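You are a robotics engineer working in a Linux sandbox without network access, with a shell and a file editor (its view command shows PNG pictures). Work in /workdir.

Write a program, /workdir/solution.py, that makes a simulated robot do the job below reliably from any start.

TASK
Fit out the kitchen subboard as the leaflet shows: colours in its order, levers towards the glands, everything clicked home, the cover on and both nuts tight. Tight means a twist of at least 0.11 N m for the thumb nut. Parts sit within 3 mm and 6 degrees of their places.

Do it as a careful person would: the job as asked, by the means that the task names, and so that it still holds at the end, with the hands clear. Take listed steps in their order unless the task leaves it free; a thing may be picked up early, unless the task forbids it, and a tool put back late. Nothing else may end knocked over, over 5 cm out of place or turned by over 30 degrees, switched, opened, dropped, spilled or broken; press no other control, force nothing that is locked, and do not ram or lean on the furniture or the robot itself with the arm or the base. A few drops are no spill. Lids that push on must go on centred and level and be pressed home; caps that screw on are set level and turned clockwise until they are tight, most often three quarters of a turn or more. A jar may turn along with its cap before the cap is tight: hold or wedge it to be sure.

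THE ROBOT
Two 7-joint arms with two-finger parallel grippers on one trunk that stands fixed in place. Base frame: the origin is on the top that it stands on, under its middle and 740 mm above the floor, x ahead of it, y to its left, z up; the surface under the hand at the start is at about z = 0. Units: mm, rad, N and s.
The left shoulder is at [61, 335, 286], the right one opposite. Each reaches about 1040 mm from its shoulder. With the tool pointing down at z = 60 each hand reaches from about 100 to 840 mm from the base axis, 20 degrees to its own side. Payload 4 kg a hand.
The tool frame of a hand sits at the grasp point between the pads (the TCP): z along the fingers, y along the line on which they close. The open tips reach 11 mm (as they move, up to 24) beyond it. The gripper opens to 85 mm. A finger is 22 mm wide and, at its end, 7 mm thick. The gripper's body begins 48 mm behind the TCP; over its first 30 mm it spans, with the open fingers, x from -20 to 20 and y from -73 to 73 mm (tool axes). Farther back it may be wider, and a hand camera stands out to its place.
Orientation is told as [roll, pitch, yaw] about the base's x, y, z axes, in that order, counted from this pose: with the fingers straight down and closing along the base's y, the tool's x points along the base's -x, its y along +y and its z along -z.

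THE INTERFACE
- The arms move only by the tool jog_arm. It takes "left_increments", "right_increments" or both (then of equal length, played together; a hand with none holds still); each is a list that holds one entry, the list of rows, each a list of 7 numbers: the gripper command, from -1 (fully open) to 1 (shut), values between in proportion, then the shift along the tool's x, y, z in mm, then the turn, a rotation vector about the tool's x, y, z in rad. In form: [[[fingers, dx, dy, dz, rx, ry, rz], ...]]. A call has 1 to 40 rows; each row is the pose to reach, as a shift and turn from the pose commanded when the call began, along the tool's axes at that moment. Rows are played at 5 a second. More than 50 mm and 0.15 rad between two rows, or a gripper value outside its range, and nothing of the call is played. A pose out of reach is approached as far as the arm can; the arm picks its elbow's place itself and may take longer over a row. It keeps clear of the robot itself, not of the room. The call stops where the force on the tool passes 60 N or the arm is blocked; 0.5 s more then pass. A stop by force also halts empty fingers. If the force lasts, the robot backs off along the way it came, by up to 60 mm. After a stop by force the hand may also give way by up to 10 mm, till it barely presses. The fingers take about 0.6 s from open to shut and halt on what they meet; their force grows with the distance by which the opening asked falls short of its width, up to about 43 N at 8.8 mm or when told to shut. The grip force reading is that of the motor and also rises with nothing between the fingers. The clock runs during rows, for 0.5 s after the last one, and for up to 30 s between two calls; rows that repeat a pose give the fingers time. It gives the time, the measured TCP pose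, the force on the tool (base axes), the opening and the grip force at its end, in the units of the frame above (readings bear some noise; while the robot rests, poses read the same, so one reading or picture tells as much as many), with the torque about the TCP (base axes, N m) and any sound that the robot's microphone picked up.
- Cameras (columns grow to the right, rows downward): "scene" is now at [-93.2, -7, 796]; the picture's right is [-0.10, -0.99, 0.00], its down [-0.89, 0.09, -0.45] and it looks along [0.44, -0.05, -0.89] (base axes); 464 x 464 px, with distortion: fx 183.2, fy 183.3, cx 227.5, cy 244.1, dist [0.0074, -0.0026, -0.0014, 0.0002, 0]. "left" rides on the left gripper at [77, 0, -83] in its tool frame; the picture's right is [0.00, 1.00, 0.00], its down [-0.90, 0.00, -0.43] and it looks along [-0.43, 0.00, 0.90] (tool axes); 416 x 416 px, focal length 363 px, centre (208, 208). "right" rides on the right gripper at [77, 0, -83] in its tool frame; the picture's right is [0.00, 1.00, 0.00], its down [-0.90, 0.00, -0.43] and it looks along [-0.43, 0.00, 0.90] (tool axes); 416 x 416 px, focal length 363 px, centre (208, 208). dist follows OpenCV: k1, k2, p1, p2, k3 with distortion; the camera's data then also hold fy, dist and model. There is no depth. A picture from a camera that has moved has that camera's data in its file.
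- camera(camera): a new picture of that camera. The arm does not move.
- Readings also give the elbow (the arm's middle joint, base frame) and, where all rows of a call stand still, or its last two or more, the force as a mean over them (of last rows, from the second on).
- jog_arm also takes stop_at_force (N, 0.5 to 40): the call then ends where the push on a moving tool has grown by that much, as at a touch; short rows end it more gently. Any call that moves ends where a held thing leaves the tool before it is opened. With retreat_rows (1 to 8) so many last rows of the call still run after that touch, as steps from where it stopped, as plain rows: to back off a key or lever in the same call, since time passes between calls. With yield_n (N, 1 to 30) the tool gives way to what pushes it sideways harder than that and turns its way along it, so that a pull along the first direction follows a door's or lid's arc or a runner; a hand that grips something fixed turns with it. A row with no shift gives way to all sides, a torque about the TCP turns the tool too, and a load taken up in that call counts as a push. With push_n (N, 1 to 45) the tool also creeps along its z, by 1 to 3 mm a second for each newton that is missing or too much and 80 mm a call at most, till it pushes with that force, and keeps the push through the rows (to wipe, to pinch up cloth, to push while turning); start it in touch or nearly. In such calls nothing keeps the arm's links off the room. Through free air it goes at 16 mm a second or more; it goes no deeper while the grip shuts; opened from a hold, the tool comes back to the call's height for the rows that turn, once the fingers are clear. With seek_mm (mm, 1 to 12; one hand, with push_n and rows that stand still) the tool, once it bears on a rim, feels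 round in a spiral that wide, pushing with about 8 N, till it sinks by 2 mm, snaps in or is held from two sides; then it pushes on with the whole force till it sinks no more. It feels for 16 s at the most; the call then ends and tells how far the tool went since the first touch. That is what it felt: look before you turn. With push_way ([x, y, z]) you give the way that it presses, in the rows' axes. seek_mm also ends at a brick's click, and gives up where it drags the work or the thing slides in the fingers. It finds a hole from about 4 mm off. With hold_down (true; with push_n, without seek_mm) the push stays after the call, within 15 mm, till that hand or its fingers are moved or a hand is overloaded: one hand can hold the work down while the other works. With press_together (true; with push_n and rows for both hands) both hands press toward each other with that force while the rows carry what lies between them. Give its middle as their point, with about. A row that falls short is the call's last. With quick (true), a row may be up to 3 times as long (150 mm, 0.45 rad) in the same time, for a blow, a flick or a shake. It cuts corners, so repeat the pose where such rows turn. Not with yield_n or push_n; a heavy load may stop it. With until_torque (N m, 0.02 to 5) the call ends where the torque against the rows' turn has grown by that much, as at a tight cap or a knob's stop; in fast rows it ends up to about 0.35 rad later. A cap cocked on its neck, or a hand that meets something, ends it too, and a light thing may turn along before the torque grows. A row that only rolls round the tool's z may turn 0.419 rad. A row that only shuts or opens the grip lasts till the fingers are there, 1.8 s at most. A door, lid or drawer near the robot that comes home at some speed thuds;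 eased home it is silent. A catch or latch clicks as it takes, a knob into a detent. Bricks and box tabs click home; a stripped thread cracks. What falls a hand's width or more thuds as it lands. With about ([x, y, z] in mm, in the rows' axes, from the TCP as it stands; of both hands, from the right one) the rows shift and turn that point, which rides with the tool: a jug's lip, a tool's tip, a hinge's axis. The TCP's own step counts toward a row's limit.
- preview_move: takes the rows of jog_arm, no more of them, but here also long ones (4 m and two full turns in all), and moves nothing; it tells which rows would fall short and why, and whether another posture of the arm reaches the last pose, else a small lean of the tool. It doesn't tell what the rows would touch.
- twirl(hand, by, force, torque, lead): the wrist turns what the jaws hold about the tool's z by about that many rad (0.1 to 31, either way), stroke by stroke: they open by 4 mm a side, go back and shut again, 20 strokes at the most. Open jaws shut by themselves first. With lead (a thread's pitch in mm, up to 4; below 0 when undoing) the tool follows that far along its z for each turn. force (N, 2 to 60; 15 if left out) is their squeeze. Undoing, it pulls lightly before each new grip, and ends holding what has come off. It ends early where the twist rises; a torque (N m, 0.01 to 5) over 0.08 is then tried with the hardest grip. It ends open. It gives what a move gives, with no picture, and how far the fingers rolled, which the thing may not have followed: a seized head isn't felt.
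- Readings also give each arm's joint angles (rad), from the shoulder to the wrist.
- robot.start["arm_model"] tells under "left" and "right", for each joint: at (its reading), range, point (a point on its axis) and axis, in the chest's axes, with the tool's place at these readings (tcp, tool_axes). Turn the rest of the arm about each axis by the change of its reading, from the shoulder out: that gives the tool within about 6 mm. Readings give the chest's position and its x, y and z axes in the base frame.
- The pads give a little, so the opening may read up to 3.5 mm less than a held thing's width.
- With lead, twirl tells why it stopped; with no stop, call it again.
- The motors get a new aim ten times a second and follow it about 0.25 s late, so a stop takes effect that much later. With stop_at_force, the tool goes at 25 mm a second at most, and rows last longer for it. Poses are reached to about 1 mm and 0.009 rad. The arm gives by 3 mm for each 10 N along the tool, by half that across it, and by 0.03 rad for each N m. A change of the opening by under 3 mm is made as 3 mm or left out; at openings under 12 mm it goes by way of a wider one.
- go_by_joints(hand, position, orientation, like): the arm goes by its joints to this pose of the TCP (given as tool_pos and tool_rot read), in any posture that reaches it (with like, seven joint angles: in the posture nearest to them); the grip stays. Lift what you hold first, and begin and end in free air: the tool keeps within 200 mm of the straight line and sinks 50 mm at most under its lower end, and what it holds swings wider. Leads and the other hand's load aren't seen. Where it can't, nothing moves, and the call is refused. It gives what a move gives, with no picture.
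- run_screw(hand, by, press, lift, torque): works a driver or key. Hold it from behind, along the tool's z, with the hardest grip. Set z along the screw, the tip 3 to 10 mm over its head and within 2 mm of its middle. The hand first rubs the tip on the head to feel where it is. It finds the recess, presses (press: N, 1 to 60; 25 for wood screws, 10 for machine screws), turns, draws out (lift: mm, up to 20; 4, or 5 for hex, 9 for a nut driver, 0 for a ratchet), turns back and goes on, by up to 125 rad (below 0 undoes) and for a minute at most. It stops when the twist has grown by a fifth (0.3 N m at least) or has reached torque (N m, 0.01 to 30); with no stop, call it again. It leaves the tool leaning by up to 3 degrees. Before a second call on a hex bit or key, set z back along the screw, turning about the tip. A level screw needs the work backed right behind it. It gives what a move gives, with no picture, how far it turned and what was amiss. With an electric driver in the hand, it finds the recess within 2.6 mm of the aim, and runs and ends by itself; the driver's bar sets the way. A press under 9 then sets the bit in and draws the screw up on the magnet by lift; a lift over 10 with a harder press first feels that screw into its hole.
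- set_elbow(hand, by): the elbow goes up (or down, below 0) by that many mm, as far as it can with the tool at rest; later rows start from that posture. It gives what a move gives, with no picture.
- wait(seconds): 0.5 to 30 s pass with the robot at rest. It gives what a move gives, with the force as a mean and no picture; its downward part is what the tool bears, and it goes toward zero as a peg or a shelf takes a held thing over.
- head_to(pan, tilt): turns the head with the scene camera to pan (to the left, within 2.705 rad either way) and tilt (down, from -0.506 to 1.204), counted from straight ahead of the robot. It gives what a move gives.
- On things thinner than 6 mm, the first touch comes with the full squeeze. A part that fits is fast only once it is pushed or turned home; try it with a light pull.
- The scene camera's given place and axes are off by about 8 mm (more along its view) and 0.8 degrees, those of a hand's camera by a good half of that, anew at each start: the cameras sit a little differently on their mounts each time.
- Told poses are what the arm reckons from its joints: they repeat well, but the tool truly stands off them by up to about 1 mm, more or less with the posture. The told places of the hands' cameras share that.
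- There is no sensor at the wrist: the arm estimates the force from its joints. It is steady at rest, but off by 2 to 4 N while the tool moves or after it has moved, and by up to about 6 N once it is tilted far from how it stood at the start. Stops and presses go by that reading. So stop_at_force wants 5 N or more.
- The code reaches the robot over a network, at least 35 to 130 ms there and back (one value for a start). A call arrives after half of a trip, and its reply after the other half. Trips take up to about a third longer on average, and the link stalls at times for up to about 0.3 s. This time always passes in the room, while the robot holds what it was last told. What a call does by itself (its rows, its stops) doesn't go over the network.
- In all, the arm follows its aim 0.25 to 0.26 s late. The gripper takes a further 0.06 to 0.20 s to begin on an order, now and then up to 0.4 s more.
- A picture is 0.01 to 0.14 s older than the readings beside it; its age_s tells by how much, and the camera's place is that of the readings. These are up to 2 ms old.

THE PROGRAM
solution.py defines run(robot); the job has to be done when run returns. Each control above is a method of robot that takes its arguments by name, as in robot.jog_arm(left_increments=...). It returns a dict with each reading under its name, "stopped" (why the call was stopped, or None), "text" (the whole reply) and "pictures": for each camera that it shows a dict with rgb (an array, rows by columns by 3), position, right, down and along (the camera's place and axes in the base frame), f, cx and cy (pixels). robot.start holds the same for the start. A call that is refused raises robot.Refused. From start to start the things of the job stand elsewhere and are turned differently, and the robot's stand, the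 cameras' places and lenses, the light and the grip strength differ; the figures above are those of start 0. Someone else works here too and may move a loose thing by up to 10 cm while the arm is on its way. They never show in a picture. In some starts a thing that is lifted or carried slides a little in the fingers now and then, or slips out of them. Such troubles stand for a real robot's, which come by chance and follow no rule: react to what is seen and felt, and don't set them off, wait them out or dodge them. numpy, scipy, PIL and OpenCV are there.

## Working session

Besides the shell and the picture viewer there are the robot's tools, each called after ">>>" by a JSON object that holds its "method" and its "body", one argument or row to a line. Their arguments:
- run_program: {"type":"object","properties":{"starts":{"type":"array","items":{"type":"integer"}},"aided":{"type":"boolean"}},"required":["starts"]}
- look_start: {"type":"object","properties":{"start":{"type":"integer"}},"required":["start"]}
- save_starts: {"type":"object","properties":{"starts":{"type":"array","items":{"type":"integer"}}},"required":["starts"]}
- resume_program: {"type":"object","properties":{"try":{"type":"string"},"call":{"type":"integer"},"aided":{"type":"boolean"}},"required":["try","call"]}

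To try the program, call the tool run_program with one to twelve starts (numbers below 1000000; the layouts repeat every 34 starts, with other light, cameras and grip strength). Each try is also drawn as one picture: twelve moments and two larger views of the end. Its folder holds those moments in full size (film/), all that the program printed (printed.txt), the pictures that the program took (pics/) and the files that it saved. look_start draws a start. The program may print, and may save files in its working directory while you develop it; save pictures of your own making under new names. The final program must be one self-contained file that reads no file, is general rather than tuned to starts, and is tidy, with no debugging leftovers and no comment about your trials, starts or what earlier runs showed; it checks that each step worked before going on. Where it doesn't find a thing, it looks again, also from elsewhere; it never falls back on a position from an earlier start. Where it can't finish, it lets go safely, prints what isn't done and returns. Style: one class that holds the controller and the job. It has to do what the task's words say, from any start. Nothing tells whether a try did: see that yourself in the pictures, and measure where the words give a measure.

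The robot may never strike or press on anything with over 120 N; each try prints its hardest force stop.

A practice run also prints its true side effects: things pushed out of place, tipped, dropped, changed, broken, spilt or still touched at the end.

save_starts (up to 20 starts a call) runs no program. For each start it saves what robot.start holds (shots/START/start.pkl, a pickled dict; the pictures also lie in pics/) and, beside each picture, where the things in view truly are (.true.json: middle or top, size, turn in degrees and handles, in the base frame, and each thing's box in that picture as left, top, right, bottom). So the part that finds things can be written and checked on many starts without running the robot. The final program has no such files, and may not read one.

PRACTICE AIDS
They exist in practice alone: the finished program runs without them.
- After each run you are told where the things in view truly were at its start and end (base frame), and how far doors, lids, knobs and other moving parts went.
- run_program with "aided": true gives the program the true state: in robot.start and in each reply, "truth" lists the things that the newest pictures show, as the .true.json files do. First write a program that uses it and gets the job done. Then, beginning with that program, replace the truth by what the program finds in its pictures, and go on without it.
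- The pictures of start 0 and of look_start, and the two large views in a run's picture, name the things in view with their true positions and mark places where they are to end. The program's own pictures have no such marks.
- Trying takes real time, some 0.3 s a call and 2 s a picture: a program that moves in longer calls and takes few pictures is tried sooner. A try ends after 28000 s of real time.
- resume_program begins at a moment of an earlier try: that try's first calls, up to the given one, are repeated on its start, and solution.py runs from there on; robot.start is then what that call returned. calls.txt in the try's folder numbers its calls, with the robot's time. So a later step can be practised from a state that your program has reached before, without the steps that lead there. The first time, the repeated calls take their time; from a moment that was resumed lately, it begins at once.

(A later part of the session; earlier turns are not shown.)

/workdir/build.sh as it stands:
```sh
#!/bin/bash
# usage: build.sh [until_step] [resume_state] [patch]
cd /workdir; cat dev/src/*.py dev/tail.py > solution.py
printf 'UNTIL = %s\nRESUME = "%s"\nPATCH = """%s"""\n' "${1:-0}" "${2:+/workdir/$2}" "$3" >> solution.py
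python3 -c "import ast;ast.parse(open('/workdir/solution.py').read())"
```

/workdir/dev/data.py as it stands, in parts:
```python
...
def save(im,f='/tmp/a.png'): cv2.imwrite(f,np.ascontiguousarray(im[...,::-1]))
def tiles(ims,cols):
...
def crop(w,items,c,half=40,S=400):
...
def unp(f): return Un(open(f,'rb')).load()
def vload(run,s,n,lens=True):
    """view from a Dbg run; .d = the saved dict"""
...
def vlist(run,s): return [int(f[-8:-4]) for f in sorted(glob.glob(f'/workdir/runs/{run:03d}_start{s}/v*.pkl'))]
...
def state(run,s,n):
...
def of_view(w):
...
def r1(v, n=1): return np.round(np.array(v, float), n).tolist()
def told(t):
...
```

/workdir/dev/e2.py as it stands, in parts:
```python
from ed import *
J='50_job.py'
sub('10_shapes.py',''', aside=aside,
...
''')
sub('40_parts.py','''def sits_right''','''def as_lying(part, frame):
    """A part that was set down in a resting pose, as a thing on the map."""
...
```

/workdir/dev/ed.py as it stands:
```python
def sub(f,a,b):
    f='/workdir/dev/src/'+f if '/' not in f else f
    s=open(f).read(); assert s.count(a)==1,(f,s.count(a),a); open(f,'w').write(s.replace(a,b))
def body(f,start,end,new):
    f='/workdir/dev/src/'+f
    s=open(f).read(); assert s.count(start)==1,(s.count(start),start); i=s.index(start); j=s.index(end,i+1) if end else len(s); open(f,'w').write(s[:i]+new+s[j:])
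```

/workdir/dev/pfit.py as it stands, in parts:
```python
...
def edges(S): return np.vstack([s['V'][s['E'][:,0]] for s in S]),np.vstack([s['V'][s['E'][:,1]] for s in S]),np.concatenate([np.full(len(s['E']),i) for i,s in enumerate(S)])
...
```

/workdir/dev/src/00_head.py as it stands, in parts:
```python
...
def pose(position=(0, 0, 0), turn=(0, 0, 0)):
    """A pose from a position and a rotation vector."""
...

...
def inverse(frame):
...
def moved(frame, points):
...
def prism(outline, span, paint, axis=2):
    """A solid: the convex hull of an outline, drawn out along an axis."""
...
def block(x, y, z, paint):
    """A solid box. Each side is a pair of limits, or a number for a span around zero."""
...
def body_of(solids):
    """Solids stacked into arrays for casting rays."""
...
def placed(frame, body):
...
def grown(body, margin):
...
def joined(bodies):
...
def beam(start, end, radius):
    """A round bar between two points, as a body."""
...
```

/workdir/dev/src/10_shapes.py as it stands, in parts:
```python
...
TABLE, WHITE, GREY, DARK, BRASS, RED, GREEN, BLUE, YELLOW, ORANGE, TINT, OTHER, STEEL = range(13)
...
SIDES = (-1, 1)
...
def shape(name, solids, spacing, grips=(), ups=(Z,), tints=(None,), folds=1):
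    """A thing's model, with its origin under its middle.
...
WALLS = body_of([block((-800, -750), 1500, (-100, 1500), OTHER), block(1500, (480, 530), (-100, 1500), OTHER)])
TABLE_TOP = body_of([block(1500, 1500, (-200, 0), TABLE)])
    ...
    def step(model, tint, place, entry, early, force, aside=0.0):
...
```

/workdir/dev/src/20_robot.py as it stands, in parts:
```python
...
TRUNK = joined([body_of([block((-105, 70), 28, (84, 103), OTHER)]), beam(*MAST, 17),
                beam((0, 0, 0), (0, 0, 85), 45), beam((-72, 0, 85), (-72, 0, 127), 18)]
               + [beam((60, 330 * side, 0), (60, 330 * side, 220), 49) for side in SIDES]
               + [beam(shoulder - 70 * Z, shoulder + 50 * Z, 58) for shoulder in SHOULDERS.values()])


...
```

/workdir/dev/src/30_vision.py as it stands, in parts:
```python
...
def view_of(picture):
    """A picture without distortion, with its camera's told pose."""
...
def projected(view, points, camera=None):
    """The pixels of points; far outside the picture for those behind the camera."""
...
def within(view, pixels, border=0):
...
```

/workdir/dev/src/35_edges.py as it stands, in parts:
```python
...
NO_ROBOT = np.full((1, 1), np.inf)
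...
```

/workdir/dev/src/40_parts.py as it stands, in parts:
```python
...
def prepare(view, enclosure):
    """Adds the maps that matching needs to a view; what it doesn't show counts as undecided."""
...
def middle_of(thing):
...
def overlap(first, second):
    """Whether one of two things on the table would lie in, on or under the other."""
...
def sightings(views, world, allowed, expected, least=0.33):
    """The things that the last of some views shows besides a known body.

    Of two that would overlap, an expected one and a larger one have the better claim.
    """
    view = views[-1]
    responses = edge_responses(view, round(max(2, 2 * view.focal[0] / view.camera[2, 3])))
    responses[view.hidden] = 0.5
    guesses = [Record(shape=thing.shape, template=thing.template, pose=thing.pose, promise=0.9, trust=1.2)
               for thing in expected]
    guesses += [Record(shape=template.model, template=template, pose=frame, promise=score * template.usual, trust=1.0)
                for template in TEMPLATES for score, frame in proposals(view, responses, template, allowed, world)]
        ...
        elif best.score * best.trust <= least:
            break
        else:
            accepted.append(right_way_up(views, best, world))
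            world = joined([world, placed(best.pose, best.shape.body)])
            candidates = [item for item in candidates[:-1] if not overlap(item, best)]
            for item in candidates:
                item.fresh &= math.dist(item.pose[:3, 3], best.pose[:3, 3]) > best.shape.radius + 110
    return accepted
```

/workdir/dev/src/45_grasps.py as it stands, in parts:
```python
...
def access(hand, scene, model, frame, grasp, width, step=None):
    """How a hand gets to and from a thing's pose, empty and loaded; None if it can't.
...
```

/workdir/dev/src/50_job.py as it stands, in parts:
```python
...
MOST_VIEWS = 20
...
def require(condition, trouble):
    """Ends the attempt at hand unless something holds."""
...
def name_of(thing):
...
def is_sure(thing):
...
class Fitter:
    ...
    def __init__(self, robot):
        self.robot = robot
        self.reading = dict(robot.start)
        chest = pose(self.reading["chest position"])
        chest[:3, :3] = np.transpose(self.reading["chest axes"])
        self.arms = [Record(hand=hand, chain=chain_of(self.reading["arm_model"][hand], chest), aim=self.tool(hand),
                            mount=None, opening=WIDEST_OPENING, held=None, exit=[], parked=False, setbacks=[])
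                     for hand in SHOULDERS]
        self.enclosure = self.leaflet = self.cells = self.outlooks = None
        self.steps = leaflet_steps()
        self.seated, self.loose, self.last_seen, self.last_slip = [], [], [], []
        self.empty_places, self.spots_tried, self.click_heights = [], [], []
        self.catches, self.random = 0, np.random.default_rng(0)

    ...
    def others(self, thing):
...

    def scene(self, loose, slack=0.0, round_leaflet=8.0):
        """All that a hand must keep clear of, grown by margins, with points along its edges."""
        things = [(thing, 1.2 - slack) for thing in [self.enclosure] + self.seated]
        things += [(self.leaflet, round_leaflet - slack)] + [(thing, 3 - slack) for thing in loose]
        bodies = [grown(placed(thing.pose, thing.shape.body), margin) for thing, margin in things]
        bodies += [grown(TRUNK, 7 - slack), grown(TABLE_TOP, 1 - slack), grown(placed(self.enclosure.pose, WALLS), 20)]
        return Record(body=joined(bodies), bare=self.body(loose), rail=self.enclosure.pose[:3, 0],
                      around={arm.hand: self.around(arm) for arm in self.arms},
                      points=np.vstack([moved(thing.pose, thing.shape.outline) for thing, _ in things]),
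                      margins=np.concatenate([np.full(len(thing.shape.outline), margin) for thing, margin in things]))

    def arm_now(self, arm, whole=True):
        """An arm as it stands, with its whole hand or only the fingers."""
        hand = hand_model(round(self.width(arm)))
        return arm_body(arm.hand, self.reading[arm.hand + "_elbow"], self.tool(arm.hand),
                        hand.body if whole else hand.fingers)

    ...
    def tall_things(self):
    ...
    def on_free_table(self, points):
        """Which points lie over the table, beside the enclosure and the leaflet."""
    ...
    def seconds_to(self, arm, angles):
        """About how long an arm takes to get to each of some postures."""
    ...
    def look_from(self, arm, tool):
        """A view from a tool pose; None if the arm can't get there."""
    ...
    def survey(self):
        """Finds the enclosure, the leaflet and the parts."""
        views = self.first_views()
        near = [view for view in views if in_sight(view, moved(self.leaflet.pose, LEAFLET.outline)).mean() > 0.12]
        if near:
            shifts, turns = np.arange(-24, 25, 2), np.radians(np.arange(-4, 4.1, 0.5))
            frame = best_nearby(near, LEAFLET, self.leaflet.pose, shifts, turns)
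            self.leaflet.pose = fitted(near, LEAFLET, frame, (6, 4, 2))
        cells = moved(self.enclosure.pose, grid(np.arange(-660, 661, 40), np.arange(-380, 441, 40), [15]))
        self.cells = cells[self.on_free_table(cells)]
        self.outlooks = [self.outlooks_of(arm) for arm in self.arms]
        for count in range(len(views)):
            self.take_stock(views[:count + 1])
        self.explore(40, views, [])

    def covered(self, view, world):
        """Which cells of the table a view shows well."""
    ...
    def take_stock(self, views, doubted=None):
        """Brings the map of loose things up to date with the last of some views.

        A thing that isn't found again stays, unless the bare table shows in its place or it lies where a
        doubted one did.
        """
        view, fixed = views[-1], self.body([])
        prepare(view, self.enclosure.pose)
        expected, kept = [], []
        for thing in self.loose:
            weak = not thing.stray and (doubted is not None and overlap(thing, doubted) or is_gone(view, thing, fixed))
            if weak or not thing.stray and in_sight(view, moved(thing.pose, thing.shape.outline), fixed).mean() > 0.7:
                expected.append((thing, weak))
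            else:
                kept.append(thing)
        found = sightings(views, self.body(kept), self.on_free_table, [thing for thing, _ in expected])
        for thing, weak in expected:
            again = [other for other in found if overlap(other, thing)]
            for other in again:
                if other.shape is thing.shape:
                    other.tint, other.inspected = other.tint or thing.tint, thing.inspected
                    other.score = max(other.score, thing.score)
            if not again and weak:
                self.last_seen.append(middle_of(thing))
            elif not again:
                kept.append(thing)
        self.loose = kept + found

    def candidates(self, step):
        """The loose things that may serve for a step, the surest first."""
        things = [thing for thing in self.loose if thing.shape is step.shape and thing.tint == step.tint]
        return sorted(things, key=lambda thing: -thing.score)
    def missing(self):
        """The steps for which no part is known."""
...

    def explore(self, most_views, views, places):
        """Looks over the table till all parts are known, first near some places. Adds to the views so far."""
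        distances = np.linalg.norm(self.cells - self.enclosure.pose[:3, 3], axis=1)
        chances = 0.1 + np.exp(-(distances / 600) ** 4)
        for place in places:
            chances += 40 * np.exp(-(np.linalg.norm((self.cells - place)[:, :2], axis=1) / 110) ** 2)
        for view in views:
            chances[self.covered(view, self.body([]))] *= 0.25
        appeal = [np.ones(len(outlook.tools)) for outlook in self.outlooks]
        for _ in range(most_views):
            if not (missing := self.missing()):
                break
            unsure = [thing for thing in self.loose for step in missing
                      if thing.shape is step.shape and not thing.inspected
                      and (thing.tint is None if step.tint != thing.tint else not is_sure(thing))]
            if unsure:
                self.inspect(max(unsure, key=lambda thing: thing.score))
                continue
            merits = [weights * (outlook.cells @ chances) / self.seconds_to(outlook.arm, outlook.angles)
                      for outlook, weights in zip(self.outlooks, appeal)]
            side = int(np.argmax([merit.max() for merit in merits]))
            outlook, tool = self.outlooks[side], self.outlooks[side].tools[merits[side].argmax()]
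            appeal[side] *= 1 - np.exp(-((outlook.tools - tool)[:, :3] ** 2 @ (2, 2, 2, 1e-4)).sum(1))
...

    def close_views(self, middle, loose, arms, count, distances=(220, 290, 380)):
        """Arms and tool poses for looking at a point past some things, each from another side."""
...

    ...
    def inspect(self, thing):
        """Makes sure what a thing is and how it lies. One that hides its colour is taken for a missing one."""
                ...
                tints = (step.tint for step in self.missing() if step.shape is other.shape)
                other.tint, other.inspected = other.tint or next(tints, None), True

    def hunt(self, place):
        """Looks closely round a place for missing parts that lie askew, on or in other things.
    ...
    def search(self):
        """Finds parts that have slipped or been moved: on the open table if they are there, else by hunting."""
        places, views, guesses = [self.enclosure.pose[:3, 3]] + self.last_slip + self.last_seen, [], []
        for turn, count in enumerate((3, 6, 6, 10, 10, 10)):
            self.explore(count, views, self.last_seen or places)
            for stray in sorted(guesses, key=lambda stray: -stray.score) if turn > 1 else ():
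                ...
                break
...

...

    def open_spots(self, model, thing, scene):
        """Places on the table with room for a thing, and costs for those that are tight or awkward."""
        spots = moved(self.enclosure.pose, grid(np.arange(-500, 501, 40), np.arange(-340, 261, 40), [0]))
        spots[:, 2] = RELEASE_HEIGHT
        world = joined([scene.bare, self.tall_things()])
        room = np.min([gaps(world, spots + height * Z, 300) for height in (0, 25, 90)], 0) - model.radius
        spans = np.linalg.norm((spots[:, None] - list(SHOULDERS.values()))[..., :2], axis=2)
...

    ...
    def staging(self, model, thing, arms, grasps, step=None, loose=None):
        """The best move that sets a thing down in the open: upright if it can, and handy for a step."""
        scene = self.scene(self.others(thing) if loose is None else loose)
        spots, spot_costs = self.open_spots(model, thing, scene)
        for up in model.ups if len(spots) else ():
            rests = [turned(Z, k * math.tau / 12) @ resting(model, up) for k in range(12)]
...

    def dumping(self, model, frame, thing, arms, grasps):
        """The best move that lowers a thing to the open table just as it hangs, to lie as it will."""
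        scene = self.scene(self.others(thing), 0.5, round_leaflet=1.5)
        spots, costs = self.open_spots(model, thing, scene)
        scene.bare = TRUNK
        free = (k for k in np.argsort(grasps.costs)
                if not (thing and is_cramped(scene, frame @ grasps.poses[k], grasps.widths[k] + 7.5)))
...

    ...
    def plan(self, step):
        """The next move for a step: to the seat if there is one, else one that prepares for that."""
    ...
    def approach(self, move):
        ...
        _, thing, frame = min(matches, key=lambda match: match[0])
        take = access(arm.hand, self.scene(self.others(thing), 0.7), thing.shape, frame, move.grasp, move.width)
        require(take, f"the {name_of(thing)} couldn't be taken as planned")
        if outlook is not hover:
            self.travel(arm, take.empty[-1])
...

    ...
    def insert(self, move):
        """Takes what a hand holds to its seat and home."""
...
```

View /tmp/a.png

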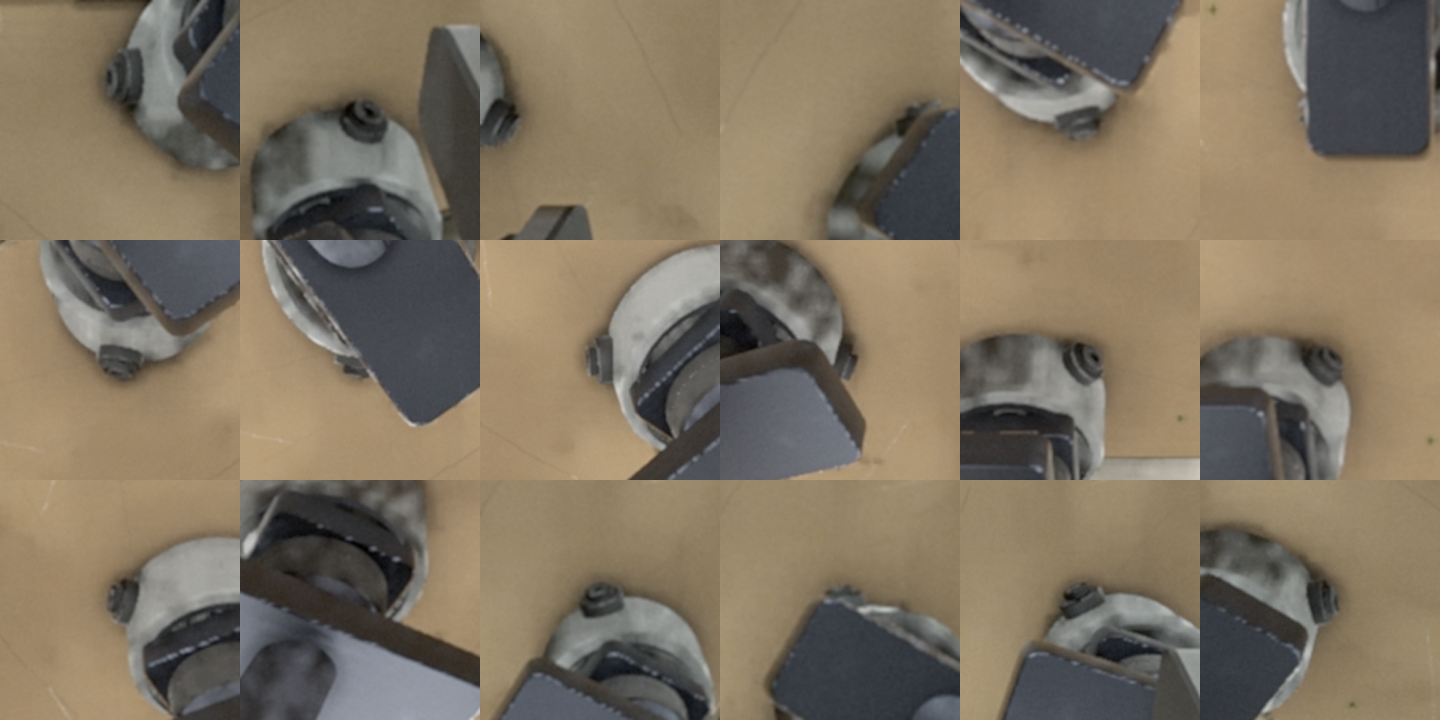

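```bash
cd /workdir; export OMP_NUM_THREADS=1; cat > /tmp/e3.py <<'EOF'
from ed import *
sub('40_parts.py','''    """The things that the last of some views shows besides a known body.

''','''    """The things that the last of some views shows besides a known body, and mere glimpses of others.

''')
sub('40_parts.py','''    return accepted
''','''    return accepted, candidates
''')
EOF
PYTHONPATH=/workdir/dev python3 /tmp/e3.py; cat > dev/t_glimpse.py <<'EOF'
import sys,re; sys.path.insert(0,'/workdir/dev')
from data import *
for a in sys.argv[1:]:
    run,s=map(int,a.split('/')); n0=min(int(f[-8:-4]) for f in glob.glob(f'/workdir/runs/{run:03d}_start{s}/state*.pkl'))
    loose=unp(f'/workdir/runs/{run:03d}_start{s}/state{n0:04d}.pkl')['loose']; V=[]; out=[]
    for n in [n for n in vlist(run,s) if n<=n0][:34]:
        w=vload(run,s,n); V.append(w)
    f=of_view(V[-1])
    for k,w in enumerate(V):
        prepare(w,f.enclosure.pose)
        if k<12: continue
        A,G=sightings(V[max(0,k-20):k+1],f.body(loose),f.on_free_table,[])
        out+=[(round(float(t.score),2),name_of(t),r1(middle_of(t)[:2],0),w.file) for t in A+G]
    print(a,len(V)-12,'views',len(out),sorted(out,reverse=True)[:7],flush=True)
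EOF
(python3 dev/t_glimpse.py 26/150 26/136 23/104 22/84 > /tmp/g1.txt 2>&1 &  python3 dev/t_glimpse.py 26/152 23/112 22/69 23/109 > /tmp/g2.txt 2>&1; wait); cat /tmp/g1.txt /tmp/g2.txt | cut -c1-420
```

```text
26/150 22 views 9 [(0.32, 'blue bar', [366.0, 728.0], 87), (0.3, 'blue bar', [365.0, 728.0], 59), (0.29, 'blue bar', [366.0, 728.0], 73), (0.29, 'blue bar', [366.0, 728.0], 65), (0.23, 'blue bar', [368.0, 731.0], 59), (0.2, 'end bracket', [14.0, 58.0], 54), (0.19, 'blue bar', [371.0, 727.0], 63)]
26/136 12 views 14 [(0.25, 'gland', [35.0, 34.0], 52), (0.21, 'gland', [279.0, 328.0], 37), (0.19, 'gland', [422.0, 96.0], 50), (0.18, 'gland', [262.0, -512.0], 45), (0.18, 'gland', [261.0, -502.0], 45), (0.18, 'gland', [255.0, 326.0], 37), (0.18, 'gland', [44.0, 23.0], 52)]
23/104 10 views 1 [(0.17, 'end bracket', [229.0, 188.0], 38)]
22/84 17 views 2 [(0.24, 'gland', [263.0, -595.0], 58), (0.17, 'gland', [340.0, 224.0], 38)]
26/152 17 views 8 [(0.23, 'gland', [294.0, -554.0], 60), (0.19, 'gland', [283.0, -568.0], 60), (0.18, 'gland', [268.0, -587.0], 60), (0.18, 'end bracket', [297.0, -542.0], 60), (0.18, 'end bracket', [266.0, -581.0], 60), (0.17, 'thumb nut', [287.0, -560.0], 60), (0.17, 'gland', [275.0, -578.0], 60)]
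23/112 8 views 7 [(0.24, 'gland', [216.0, 317.0], 39), (0.23, 'gland', [217.0, 315.0], 39), (0.2, 'gland', [218.0, 314.0], 39), (0.2, 'gland', [32.0, 37.0], 50), (0.18, 'gland', [224.0, 310.0], 39), (0.18, 'gland', [29.0, 39.0], 50), (0.17, 'gland', [38.0, 32.0], 39)]
22/69 8 views 16 [(0.29, 'gland', [256.0, 183.0], 48), (0.25, 'gland', [436.0, -474.0], 43), (0.25, 'gland', [259.0, 237.0], 37), (0.25, 'gland', [255.0, 182.0], 48), (0.25, 'gland', [252.0, 184.0], 37), (0.24, 'gland', [443.0, -458.0], 43), (0.24, 'gland', [259.0, 237.0], 37)]
23/109 10 views 3 [(0.2, 'end bracket', [-0.0, 55.0], 52), (0.17, 'end bracket', [500.0, -164.0], 41), (0.17, 'end bracket', [-5.0, -58.0], 43)]
```

```bash
cd /workdir; export OMP_NUM_THREADS=1; cat > /tmp/e4.py <<'EOF'
from ed import *
F='50_job.py'
sub(F,'''        self.enclosure = self.leaflet = self.cells = self.outlooks = None
''','''        self.enclosure = self.leaflet = self.cells = self.unseen = self.outlooks = None
''')
sub(F,'''        self.seated, self.loose, self.last_seen, self.last_slip = [], [], [], []
''','''        self.seated, self.loose, self.glimpses, self.last_seen, self.last_slip = [], [], [], [], []
''')
body(F,'    def scene(self','    def arm_now','''    def scene(self, loose, slack=0.0, rough=False):
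        """All that a hand must keep clear of, grown by margins, with points along its edges.

        For a rough move the margins are smaller, and the load may brush all but the robot.
        """
        slack += 0.5 * rough
        things = [(thing, 1.2 - slack) for thing in [self.enclosure] + self.seated]
        things += [(self.leaflet, (1.5 if rough else 8) - slack)] + [(thing, 3 - slack) for thing in loose]
        bodies = [grown(placed(thing.pose, thing.shape.body), margin) for thing, margin in things]
        bodies += [grown(TRUNK, 7 - slack), grown(TABLE_TOP, 1 - slack), grown(placed(self.enclosure.pose, WALLS), 20)]
        return Record(body=joined(bodies), bare=TRUNK if rough else self.body(loose), rail=self.enclosure.pose[:3, 0],
                      around={arm.hand: self.around(arm) for arm in self.arms},
                      points=np.vstack([moved(thing.pose, thing.shape.outline) for thing, _ in things]),
                      margins=np.concatenate([np.full(len(thing.shape.outline), margin) for thing, margin in things]))

''')
sub(F,'''        scene = self.scene(self.others(thing), 0.5, round_leaflet=1.5)
        spots, costs = self.open_spots(model, thing, scene)
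        scene.bare = TRUNK
''','''        scene = self.scene(self.others(thing), rough=True)
        spots, costs = self.open_spots(model, thing, self.others(thing))
''')
sub(F,'''    def open_spots(self, model, thing, scene):
        """Places on the table with room for a thing, and costs for those that are tight or awkward."""''','''    def open_spots(self, model, thing, loose):
        """Places on the table with room for a thing among others, and costs for those that are tight or awkward."""''')
sub(F,'''        world = joined([scene.bare, self.tall_things()])
''','''        world = joined([self.body(loose), self.tall_things()])
''')
sub(F,'''        scene = self.scene(self.others(thing) if loose is None else loose)
        spots, spot_costs = self.open_spots(model, thing, scene)
''','''        loose = self.others(thing) if loose is None else loose
        scene, (spots, spot_costs) = self.scene(loose), self.open_spots(model, thing, loose)
''')
sub(F,'''        take = access(arm.hand, self.scene(self.others(thing), 0.7), thing.shape, frame, move.grasp, move.width)
        require(take, f"the {name_of(thing)} couldn't be taken as planned")
''','''        scene = self.scene(self.others(thing), 0.7, move.rough)
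        if not (take := access(arm.hand, scene, thing.shape, frame, move.grasp, move.width)):
            arm.setbacks.append(move.take.tool)
            raise RuntimeError(f"the {name_of(thing)} couldn't be taken as planned")
''')
sub(F,'''        self.cells = cells[self.on_free_table(cells)]
''','''        self.cells = cells[self.on_free_table(cells)]
        self.unseen = np.ones(len(self.cells))
''')
sub(F,'''        """Brings the map of loose things up to date with the last of some views.
''','''        """Brings the map of loose things, and of what has been looked at, up to date with the last of some views.
''')
sub(F,'''        found = sightings(views, self.body(kept), self.on_free_table, [thing for thing, _ in expected])
''','''        found, glimpses = sightings(views, self.body(kept), self.on_free_table, [thing for thing, _ in expected])
''')
sub(F,'''        self.loose = kept + found

''','''        self.loose = kept + found
        self.glimpses += [thing for thing in glimpses if thing.score > 0.2]
        self.unseen[self.covered(view, fixed)] *= 0.25

''')
body(F,'    def explore(self','    def close_views','''    def leads(self, glimpses):
        """The things on the map, or among some glimpses, that may be missing parts; the likeliest first."""
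        things = self.loose + [thing for thing in glimpses if not any(overlap(thing, other) for other in self.loose)]
        things = [thing for step in self.missing() for thing in things
                  if thing.shape is step.shape and not thing.inspected
                  and (thing.tint is None if step.tint != thing.tint else not is_sure(thing))]
        return sorted(things, key=lambda thing: -thing.score)

    def explore(self, most_views, views, places):
        """Looks over the table till all parts are known, first near some places. Adds to the views so far."""
        distances = np.linalg.norm(self.cells - self.enclosure.pose[:3, 3], axis=1)
        chances = 0.1 + np.exp(-(distances / 600) ** 4)
        for place in places:
            chances += 40 * np.exp(-(np.linalg.norm((self.cells - place)[:, :2], axis=1) / 110) ** 2)
        appeal = [np.ones(len(outlook.tools)) for outlook in self.outlooks]
        for count in range(most_views):
            if not self.missing():
                break
            if leads := self.leads(self.glimpses if count % 3 == 2 else []):
                self.inspect(leads[0])
                continue
            merits = [weights * (outlook.cells @ (chances * self.unseen)) / self.seconds_to(outlook.arm, outlook.angles)
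                      for outlook, weights in zip(self.outlooks, appeal)]
            side = int(np.argmax([merit.max() for merit in merits]))
            outlook, tool = self.outlooks[side], self.outlooks[side].tools[merits[side].argmax()]
            appeal[side] *= 1 - np.exp(-((outlook.tools - tool)[:, :3] ** 2 @ (2, 2, 2, 1e-4)).sum(1))
            if view := self.look_from(outlook.arm, tool):
                views[:] = views[-MOST_VIEWS:] + [view]
                self.take_stock(views)

''')
sub(F,'''                other.tint, other.inspected = other.tint or next(tints, None), True
''','''                other.tint, other.inspected = other.tint or next(tints, None), True
        self.glimpses = [other for other in self.glimpses if math.dist(middle_of(other), middle_of(thing)) > 40]
''')
sub(F,'''+ self.last_slip + self.last_seen, [], []
''','''+ self.last_slip + self.last_seen, [], []
        self.glimpses, self.unseen = [], np.ones(len(self.cells))
''')
EOF
PYTHONPATH=/workdir/dev python3 /tmp/e4.py; sed -i 's/F=sightings(\(.*\),0.15)/F=sightings(\1,0.15)[0]/' dev/t_nut3.py; cat > /tmp/t.py <<'EOF'
import sys,re; sys.path.insert(0,'/workdir/dev')
from data import *
ims=[]
for run,s in ((26,152),(26,150)):
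 for c in (np.array([-4.6,331.3,17]),np.array([-4.6,-331.3,17])):
  k=0
  for n in vlist(run,s)[::2]:
    d=unp(f'/workdir/runs/{run:03d}_start{s}/v{n:04d}.pkl'); (h,p),=d['pictures'].items()
    w=view_of(p); dd=math.dist(w.camera[:3,3],c)
    if not within(w,projected(w,c),30) or (c-w.camera[:3,3])@w.camera[:3,2]<0 or dd>600 or w.camera[0,3]>90: continue
    ims.append(crop(w,[],c,int(80*363/dd),200)); k+=1
    if k==3: break
save(tiles(ims,6))
EOF
python3 /tmp/t.py; awk 'length>120' dev/src/*.py
```

```text
(no output)
```

View /tmp/a.png

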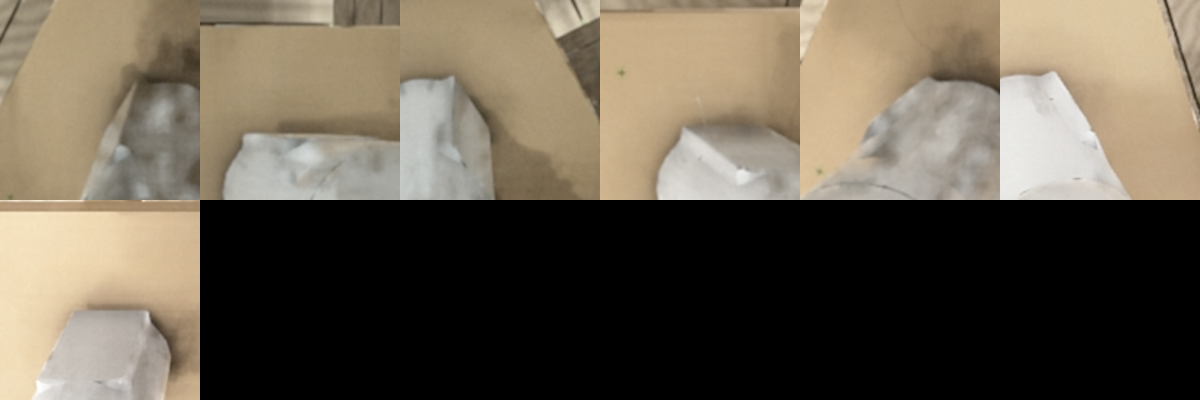

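```bash
cd /workdir; export OMP_NUM_THREADS=1; cat > /tmp/t.py <<'EOF'
import sys,re; sys.path.insert(0,'/workdir/dev')
from data import *
M=shape('p',[prism([(-12,0),(-12,45),(10,110),(60,110),(60,0)],(-30,30),OTHER,1)],3)
ims=[]
for run,s in ((26,152),(26,150),(26,139)):
 for c in (np.array([0,330,30]),np.array([0,-330,30])):
  k=0
  for n in vlist(run,s):
    d=unp(f'/workdir/runs/{run:03d}_start{s}/v{n:04d}.pkl'); (h,p),=d['pictures'].items()
    w=view_of(p); dd=math.dist(w.camera[:3,3],c)
    if not within(w,projected(w,c),40) or (c-w.camera[:3,3])@w.camera[:3,2]<0 or dd>600 or w.camera[0,3]>110: continue
    w=vload(run,s,n,False); w.robot=NO_ROBOT
    ims.append(crop(w,[(M,pose((0,c[1],0)))],c,int(85*363/dd),240)); k+=1
    if k==4: break
save(tiles(ims[:12],6))
EOF
python3 /tmp/t.py
```

```text
(no output)
```

View /tmp/a.png

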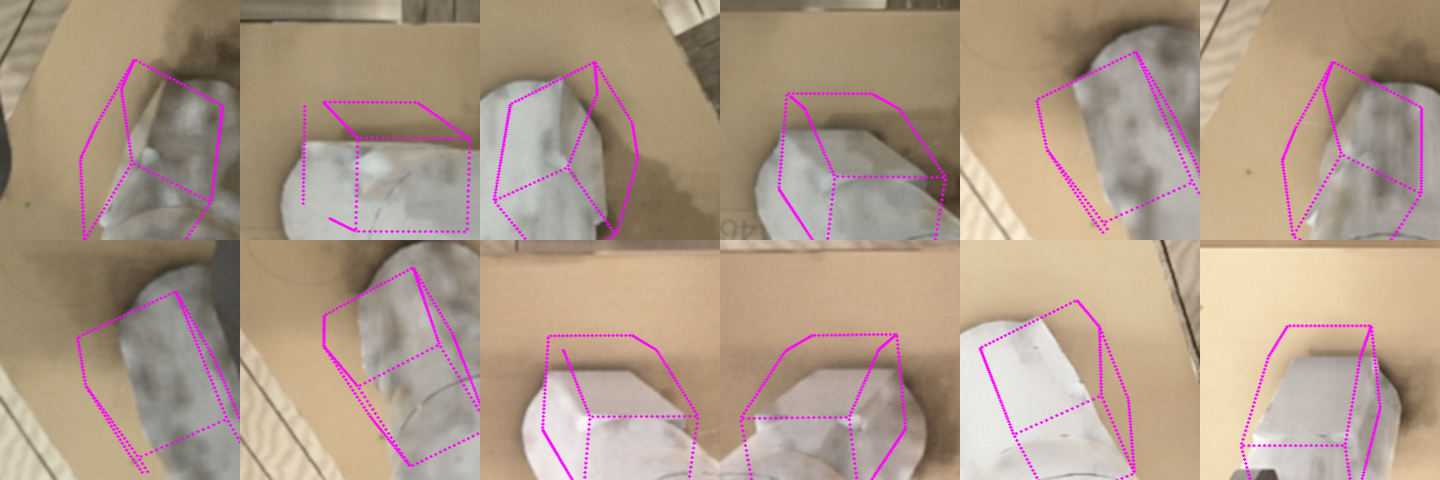

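```bash
cd /workdir; export OMP_NUM_THREADS=1; cat > /tmp/e5.py <<'EOF'
from ed import *
sub('20_robot.py','''               + [beam((60, 330 * side, 0), (60, 330 * side, 220), 49) for side in SIDES]
''','''               + [beam((60, 330 * side, 0), (60, 330 * side, 220), 49) for side in SIDES]
               + [body_of([block((10, 60), (299 * side, 361 * side), (0, 105), WHITE) for side in SIDES])]
''')
EOF
PYTHONPATH=/workdir/dev python3 /tmp/e5.py; python3 dev/unused.py; cat > /tmp/t.py <<'EOF'
import sys,re; sys.path.insert(0,'/workdir/dev')
from data import *
# replan the nut of 141 offline
n=max(int(f[-8:-4]) for f in glob.glob('/workdir/runs/026_start141/state*.pkl') if int(f[-8:-4])<1245); f=state(26,141,n); print(n,[told(t) for t in f.loose])
print('leaflet-frame',r1(moved(inverse(f.leaflet.pose),middle_of(f.loose[-1]))),'enc-frame',r1(moved(inverse(f.enclosure.pose),middle_of(f.loose[-1]))))
m=f.plan(f.steps[0]); print(m.arm.hand,m.rough,m.width,r1(m.take.tool[:3,3]))
print(bool(access(m.arm.hand,f.scene(f.others(m.thing),0.7,m.rough),m.thing.shape,m.thing.pose,m.grasp,m.width)))
EOF
python3 /tmp/t.py; rm -rf runs/020_start*/pics runs/019_start*/pics runs/018_start*/pics runs/017_start*/pics runs/016_start*/pics runs/025_start*/pics runs/026_start*/pics; df -h /workdir | tail -1
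```

```text
unused global run
unused method __init__
2327 lines
1244 ['thumb nut@[447.0, -52.2, 8.1] yaw-178 up[-0.0, 0.0, -1.0] s0.44']
leaflet-frame [39.7, -8.8, 7.6] enc-frame [-47.2, 119.8, 7.6]
right True 26 [442.0, -52.2, 28.8]
True
/dev/vda        252G   59G   23G  73% /
```

```bash
cd /workdir; ./build.sh 0 runs/026_start141/state1244.pkl 'f.glimpses=[]; f.unseen=np.ones(len(f.cells)); f.here=[]'; sed -n 1243,1247p runs/026_start141/calls.txt | cut -c1-120
```

```text
1243 3364.2 s go_by_joints
1244 3364.2 s camera
1245 3378.1 s go_by_joints
1246 3378.1 s camera
1247 3390.2 s go_by_joints
```

>>> {"method": "resume_program", "body": {
  "try": "026_start141",
  "call": 1244,
  "aided": true
}}

```text
start 141: the program ran to its end; ended at 3779 s after 93 calls; force stops 0; side effects: none; picture: runs/027_start141/film.png
truly, at the start (base frame, mm): cable gland middle [161.0, -44.0, 10.0], turned -76.0 degrees; cable gland middle [228.0, -384.0, 10.0], turned -131.0 degrees; cable gland middle [106.0, -62.0, 10.0], turned -93.0 degrees; cable gland middle [491.0, -266.0, 10.0], turned 143.0 degrees; board cover middle [449.0, -522.0, 23.0], turned 109.0 degrees; red main switch middle [542.0, 407.0, 18.0], turned -112.0 degrees; black safety module middle [81.0, 219.0, 18.0], turned 169.0 degrees; green breaker middle [360.0, 210.0, 38.0], turned -85.0 degrees; green breaker middle [130.0, 126.0, 38.0], turned -90.0 degrees; blue breaker middle [359.0, 93.0, 38.0], turned -94.0 degrees; blue breaker middle [252.0, 279.0, 38.0], turned -126.0 degrees; blue breaker middle [322.0, 149.0, 38.0], turned -71.0 degrees; orange breaker middle [255.0, 82.0, 38.0], turned -94.0 degrees; yellow breaker middle [356.0, 295.0, 38.0], turned -74.0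 degrees; yellow breaker middle [194.0, 180.0, 38.0], turned -78.0 degrees; end bracket middle [570.0, 272.0, 5.0], turned -156.0 degrees
truly, at the end (base frame, mm): cable gland middle [238.0, -37.0, 20.0], turned -90.0 degrees; cable gland middle [238.0, -162.0, 20.0], turned 90.0 degrees; cable gland middle [239.0, -79.0, 20.0], turned -90.0 degrees; cable gland middle [238.0, -120.0, 20.0], turned -89.0 degrees; board cover middle [328.0, -100.0, 53.0], turned 90.0 degrees; red main switch middle [327.0, -10.0, 45.0], turned -90.0 degrees; black safety module middle [327.0, -46.0, 45.0], turned -90.0 degrees; green breaker middle [327.0, -91.0, 45.0], turned -90.0 degrees; green breaker middle [327.0, -73.0, 45.0], turned -90.0 degrees; blue breaker middle [327.0, -127.0, 45.0], turned -90.0 degrees; blue breaker middle [327.0, -145.0, 45.0], turned -90.0 degrees; blue breaker middle [327.0, -109.0, 45.0], turned -90.0 degrees; orange breaker middle [327.0, -163.0, 45.0], turned -90.0 degrees; yellow breaker middle [327.0, -199.0, 45.0], turned -90.0 degrees; yellow breaker middle [327.0, -181.0, 45.0], turned -90.0 degrees; thumb nut middle [263.0, 16.0, 70.0], turned -172.0 degrees
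left 0 troubles 20 calls 1337 pictures 295 real 483 cpu 29
```

```bash
cd /workdir; grep -E "PICK|again|TROUBLE|FOUND|truth-est|VERIFY|twi " runs/027_start141/log.txt | cut -c1-190; export OMP_NUM_THREADS=1; cat > /tmp/t.py <<'EOF'
import sys,re; sys.path.insert(0,'/workdir/dev')
from data import *
n=vlist(27,141)[-1]; w=vload(27,141,n,False); print(n,[(t['name'],t['centre'],t['tilt']) for t in w.d['truth'] if 'nut' in t['name']]); save(cv2.resize(w.rgb,None,fx=1.3,fy=1.3))
EOF
python3 /tmp/t.py
```

```text
 PICK right thumb nut@[447.0, -52.2, 8.1] yaw-178 up[-0.0, 0.0, -1.0] s0.44 w26 tilt 0>0 cost 19 open 42 ROUGH
    again thumb nut@[446.8, -52.1, 8.1] yaw-177 up[-0.0, 0.0, -1.0] s0.45 shift [-0.2, 0.2, 0.0]
FOUND 1 views ['thumb nut@[307.0, 159.3, 8.1] yaw-153 up[0.0, 0.0, -1.0] s0.49'] missing []
 PICK right thumb nut@[307.0, 159.3, 8.1] yaw-153 up[0.0, 0.0, -1.0] s0.49 w25 tilt 37>52 cost 68 open 41 to [378.0, 356.0, 15.0]
    again thumb nut@[306.8, 160.9, 8.1] yaw-148 up[-0.0, 0.0, -1.0] s0.49 shift [-0.2, 1.6, -0.0]
TROUBLE the thumb nut couldn't be taken as planned
 PICK left thumb nut@[306.8, 160.9, 8.1] yaw-148 up[-0.0, 0.0, -1.0] s0.49 w25 tilt 45>45 cost 69 open 41 to [393.0, -353.0, 15.0]
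    again thumb nut@[306.1, 159.7, 8.1] yaw-145 up[-0.0, 0.0, -1.0] s0.49 shift [-0.8, -1.2, -0.0]
 PICK right thumb nut@[389.0, -359.8, 12.9] yaw60 up[1.0, 0.0, 0.0] s1.00 w25 tilt 45>45 cost 53 open 41 to [425.0, 320.0, 2.0]
    again thumb nut@[392.2, -361.1, 12.9] yaw80 up[1.0, -0.0, 0.0] s1.00 shift [3.2, -1.3, -0.0]
 PICK left thumb nut@[425.0, 320.5, 8.1] yaw-150 up[0.0, 0.0, 1.0] s1.00 w25 tilt 3>3 cost 12 open 41 SEAT
    again thumb nut@[425.9, 319.7, 8.1] yaw-151 up[0.0, -0.0, 1.0] s1.00 shift [0.9, -0.7, -0.0]
   1325 t3626 l twi  {'by': 31, 'force': 15, 'torque': 0.3, 'lead': 1.0} -> [390.1, -214.9, 95.7] F [-2.0, -1.0, -3.0] w 38.9 fingers rolled=13.439
   1327 t3687 l twi  {'by': 31, 'force': 15, 'torque': 0.3, 'lead': 1.0} -> [389.9, -214.7, 92.3] F [-2.0, -2.0, -1.0] w 37.5 fingers rolled=12.741
   1329 t3754 l twi  {'by': 31, 'force': 15, 'torque': 0.3, 'lead': 1.0} -> [389.6, -216.1, 93.8] F [-1.0, -1.0, -1.0] w 37.5 stopped=the twist at the wrist rose to the torque asked for fing
   1331 t3766 l twi  {'by': 31, 'force': 15, 'torque': 0.3, 'lead': 1.0} -> [389.9, -216.4, 92.8] F [-2.0, -2.0, -1.0] w 38.9 stopped=the twist at the wrist rose to the torque asked for fing
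1335 []
```

View /tmp/a.png

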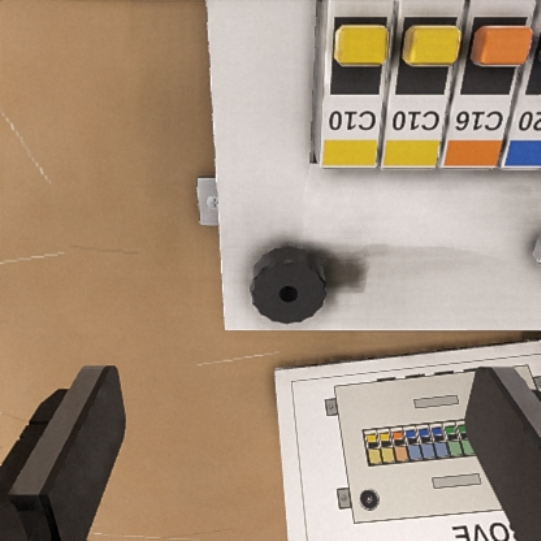

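```bash
cd /workdir; ./build.sh; cp -r dev/src dev/src_bak5
```

```text
(no output)
```

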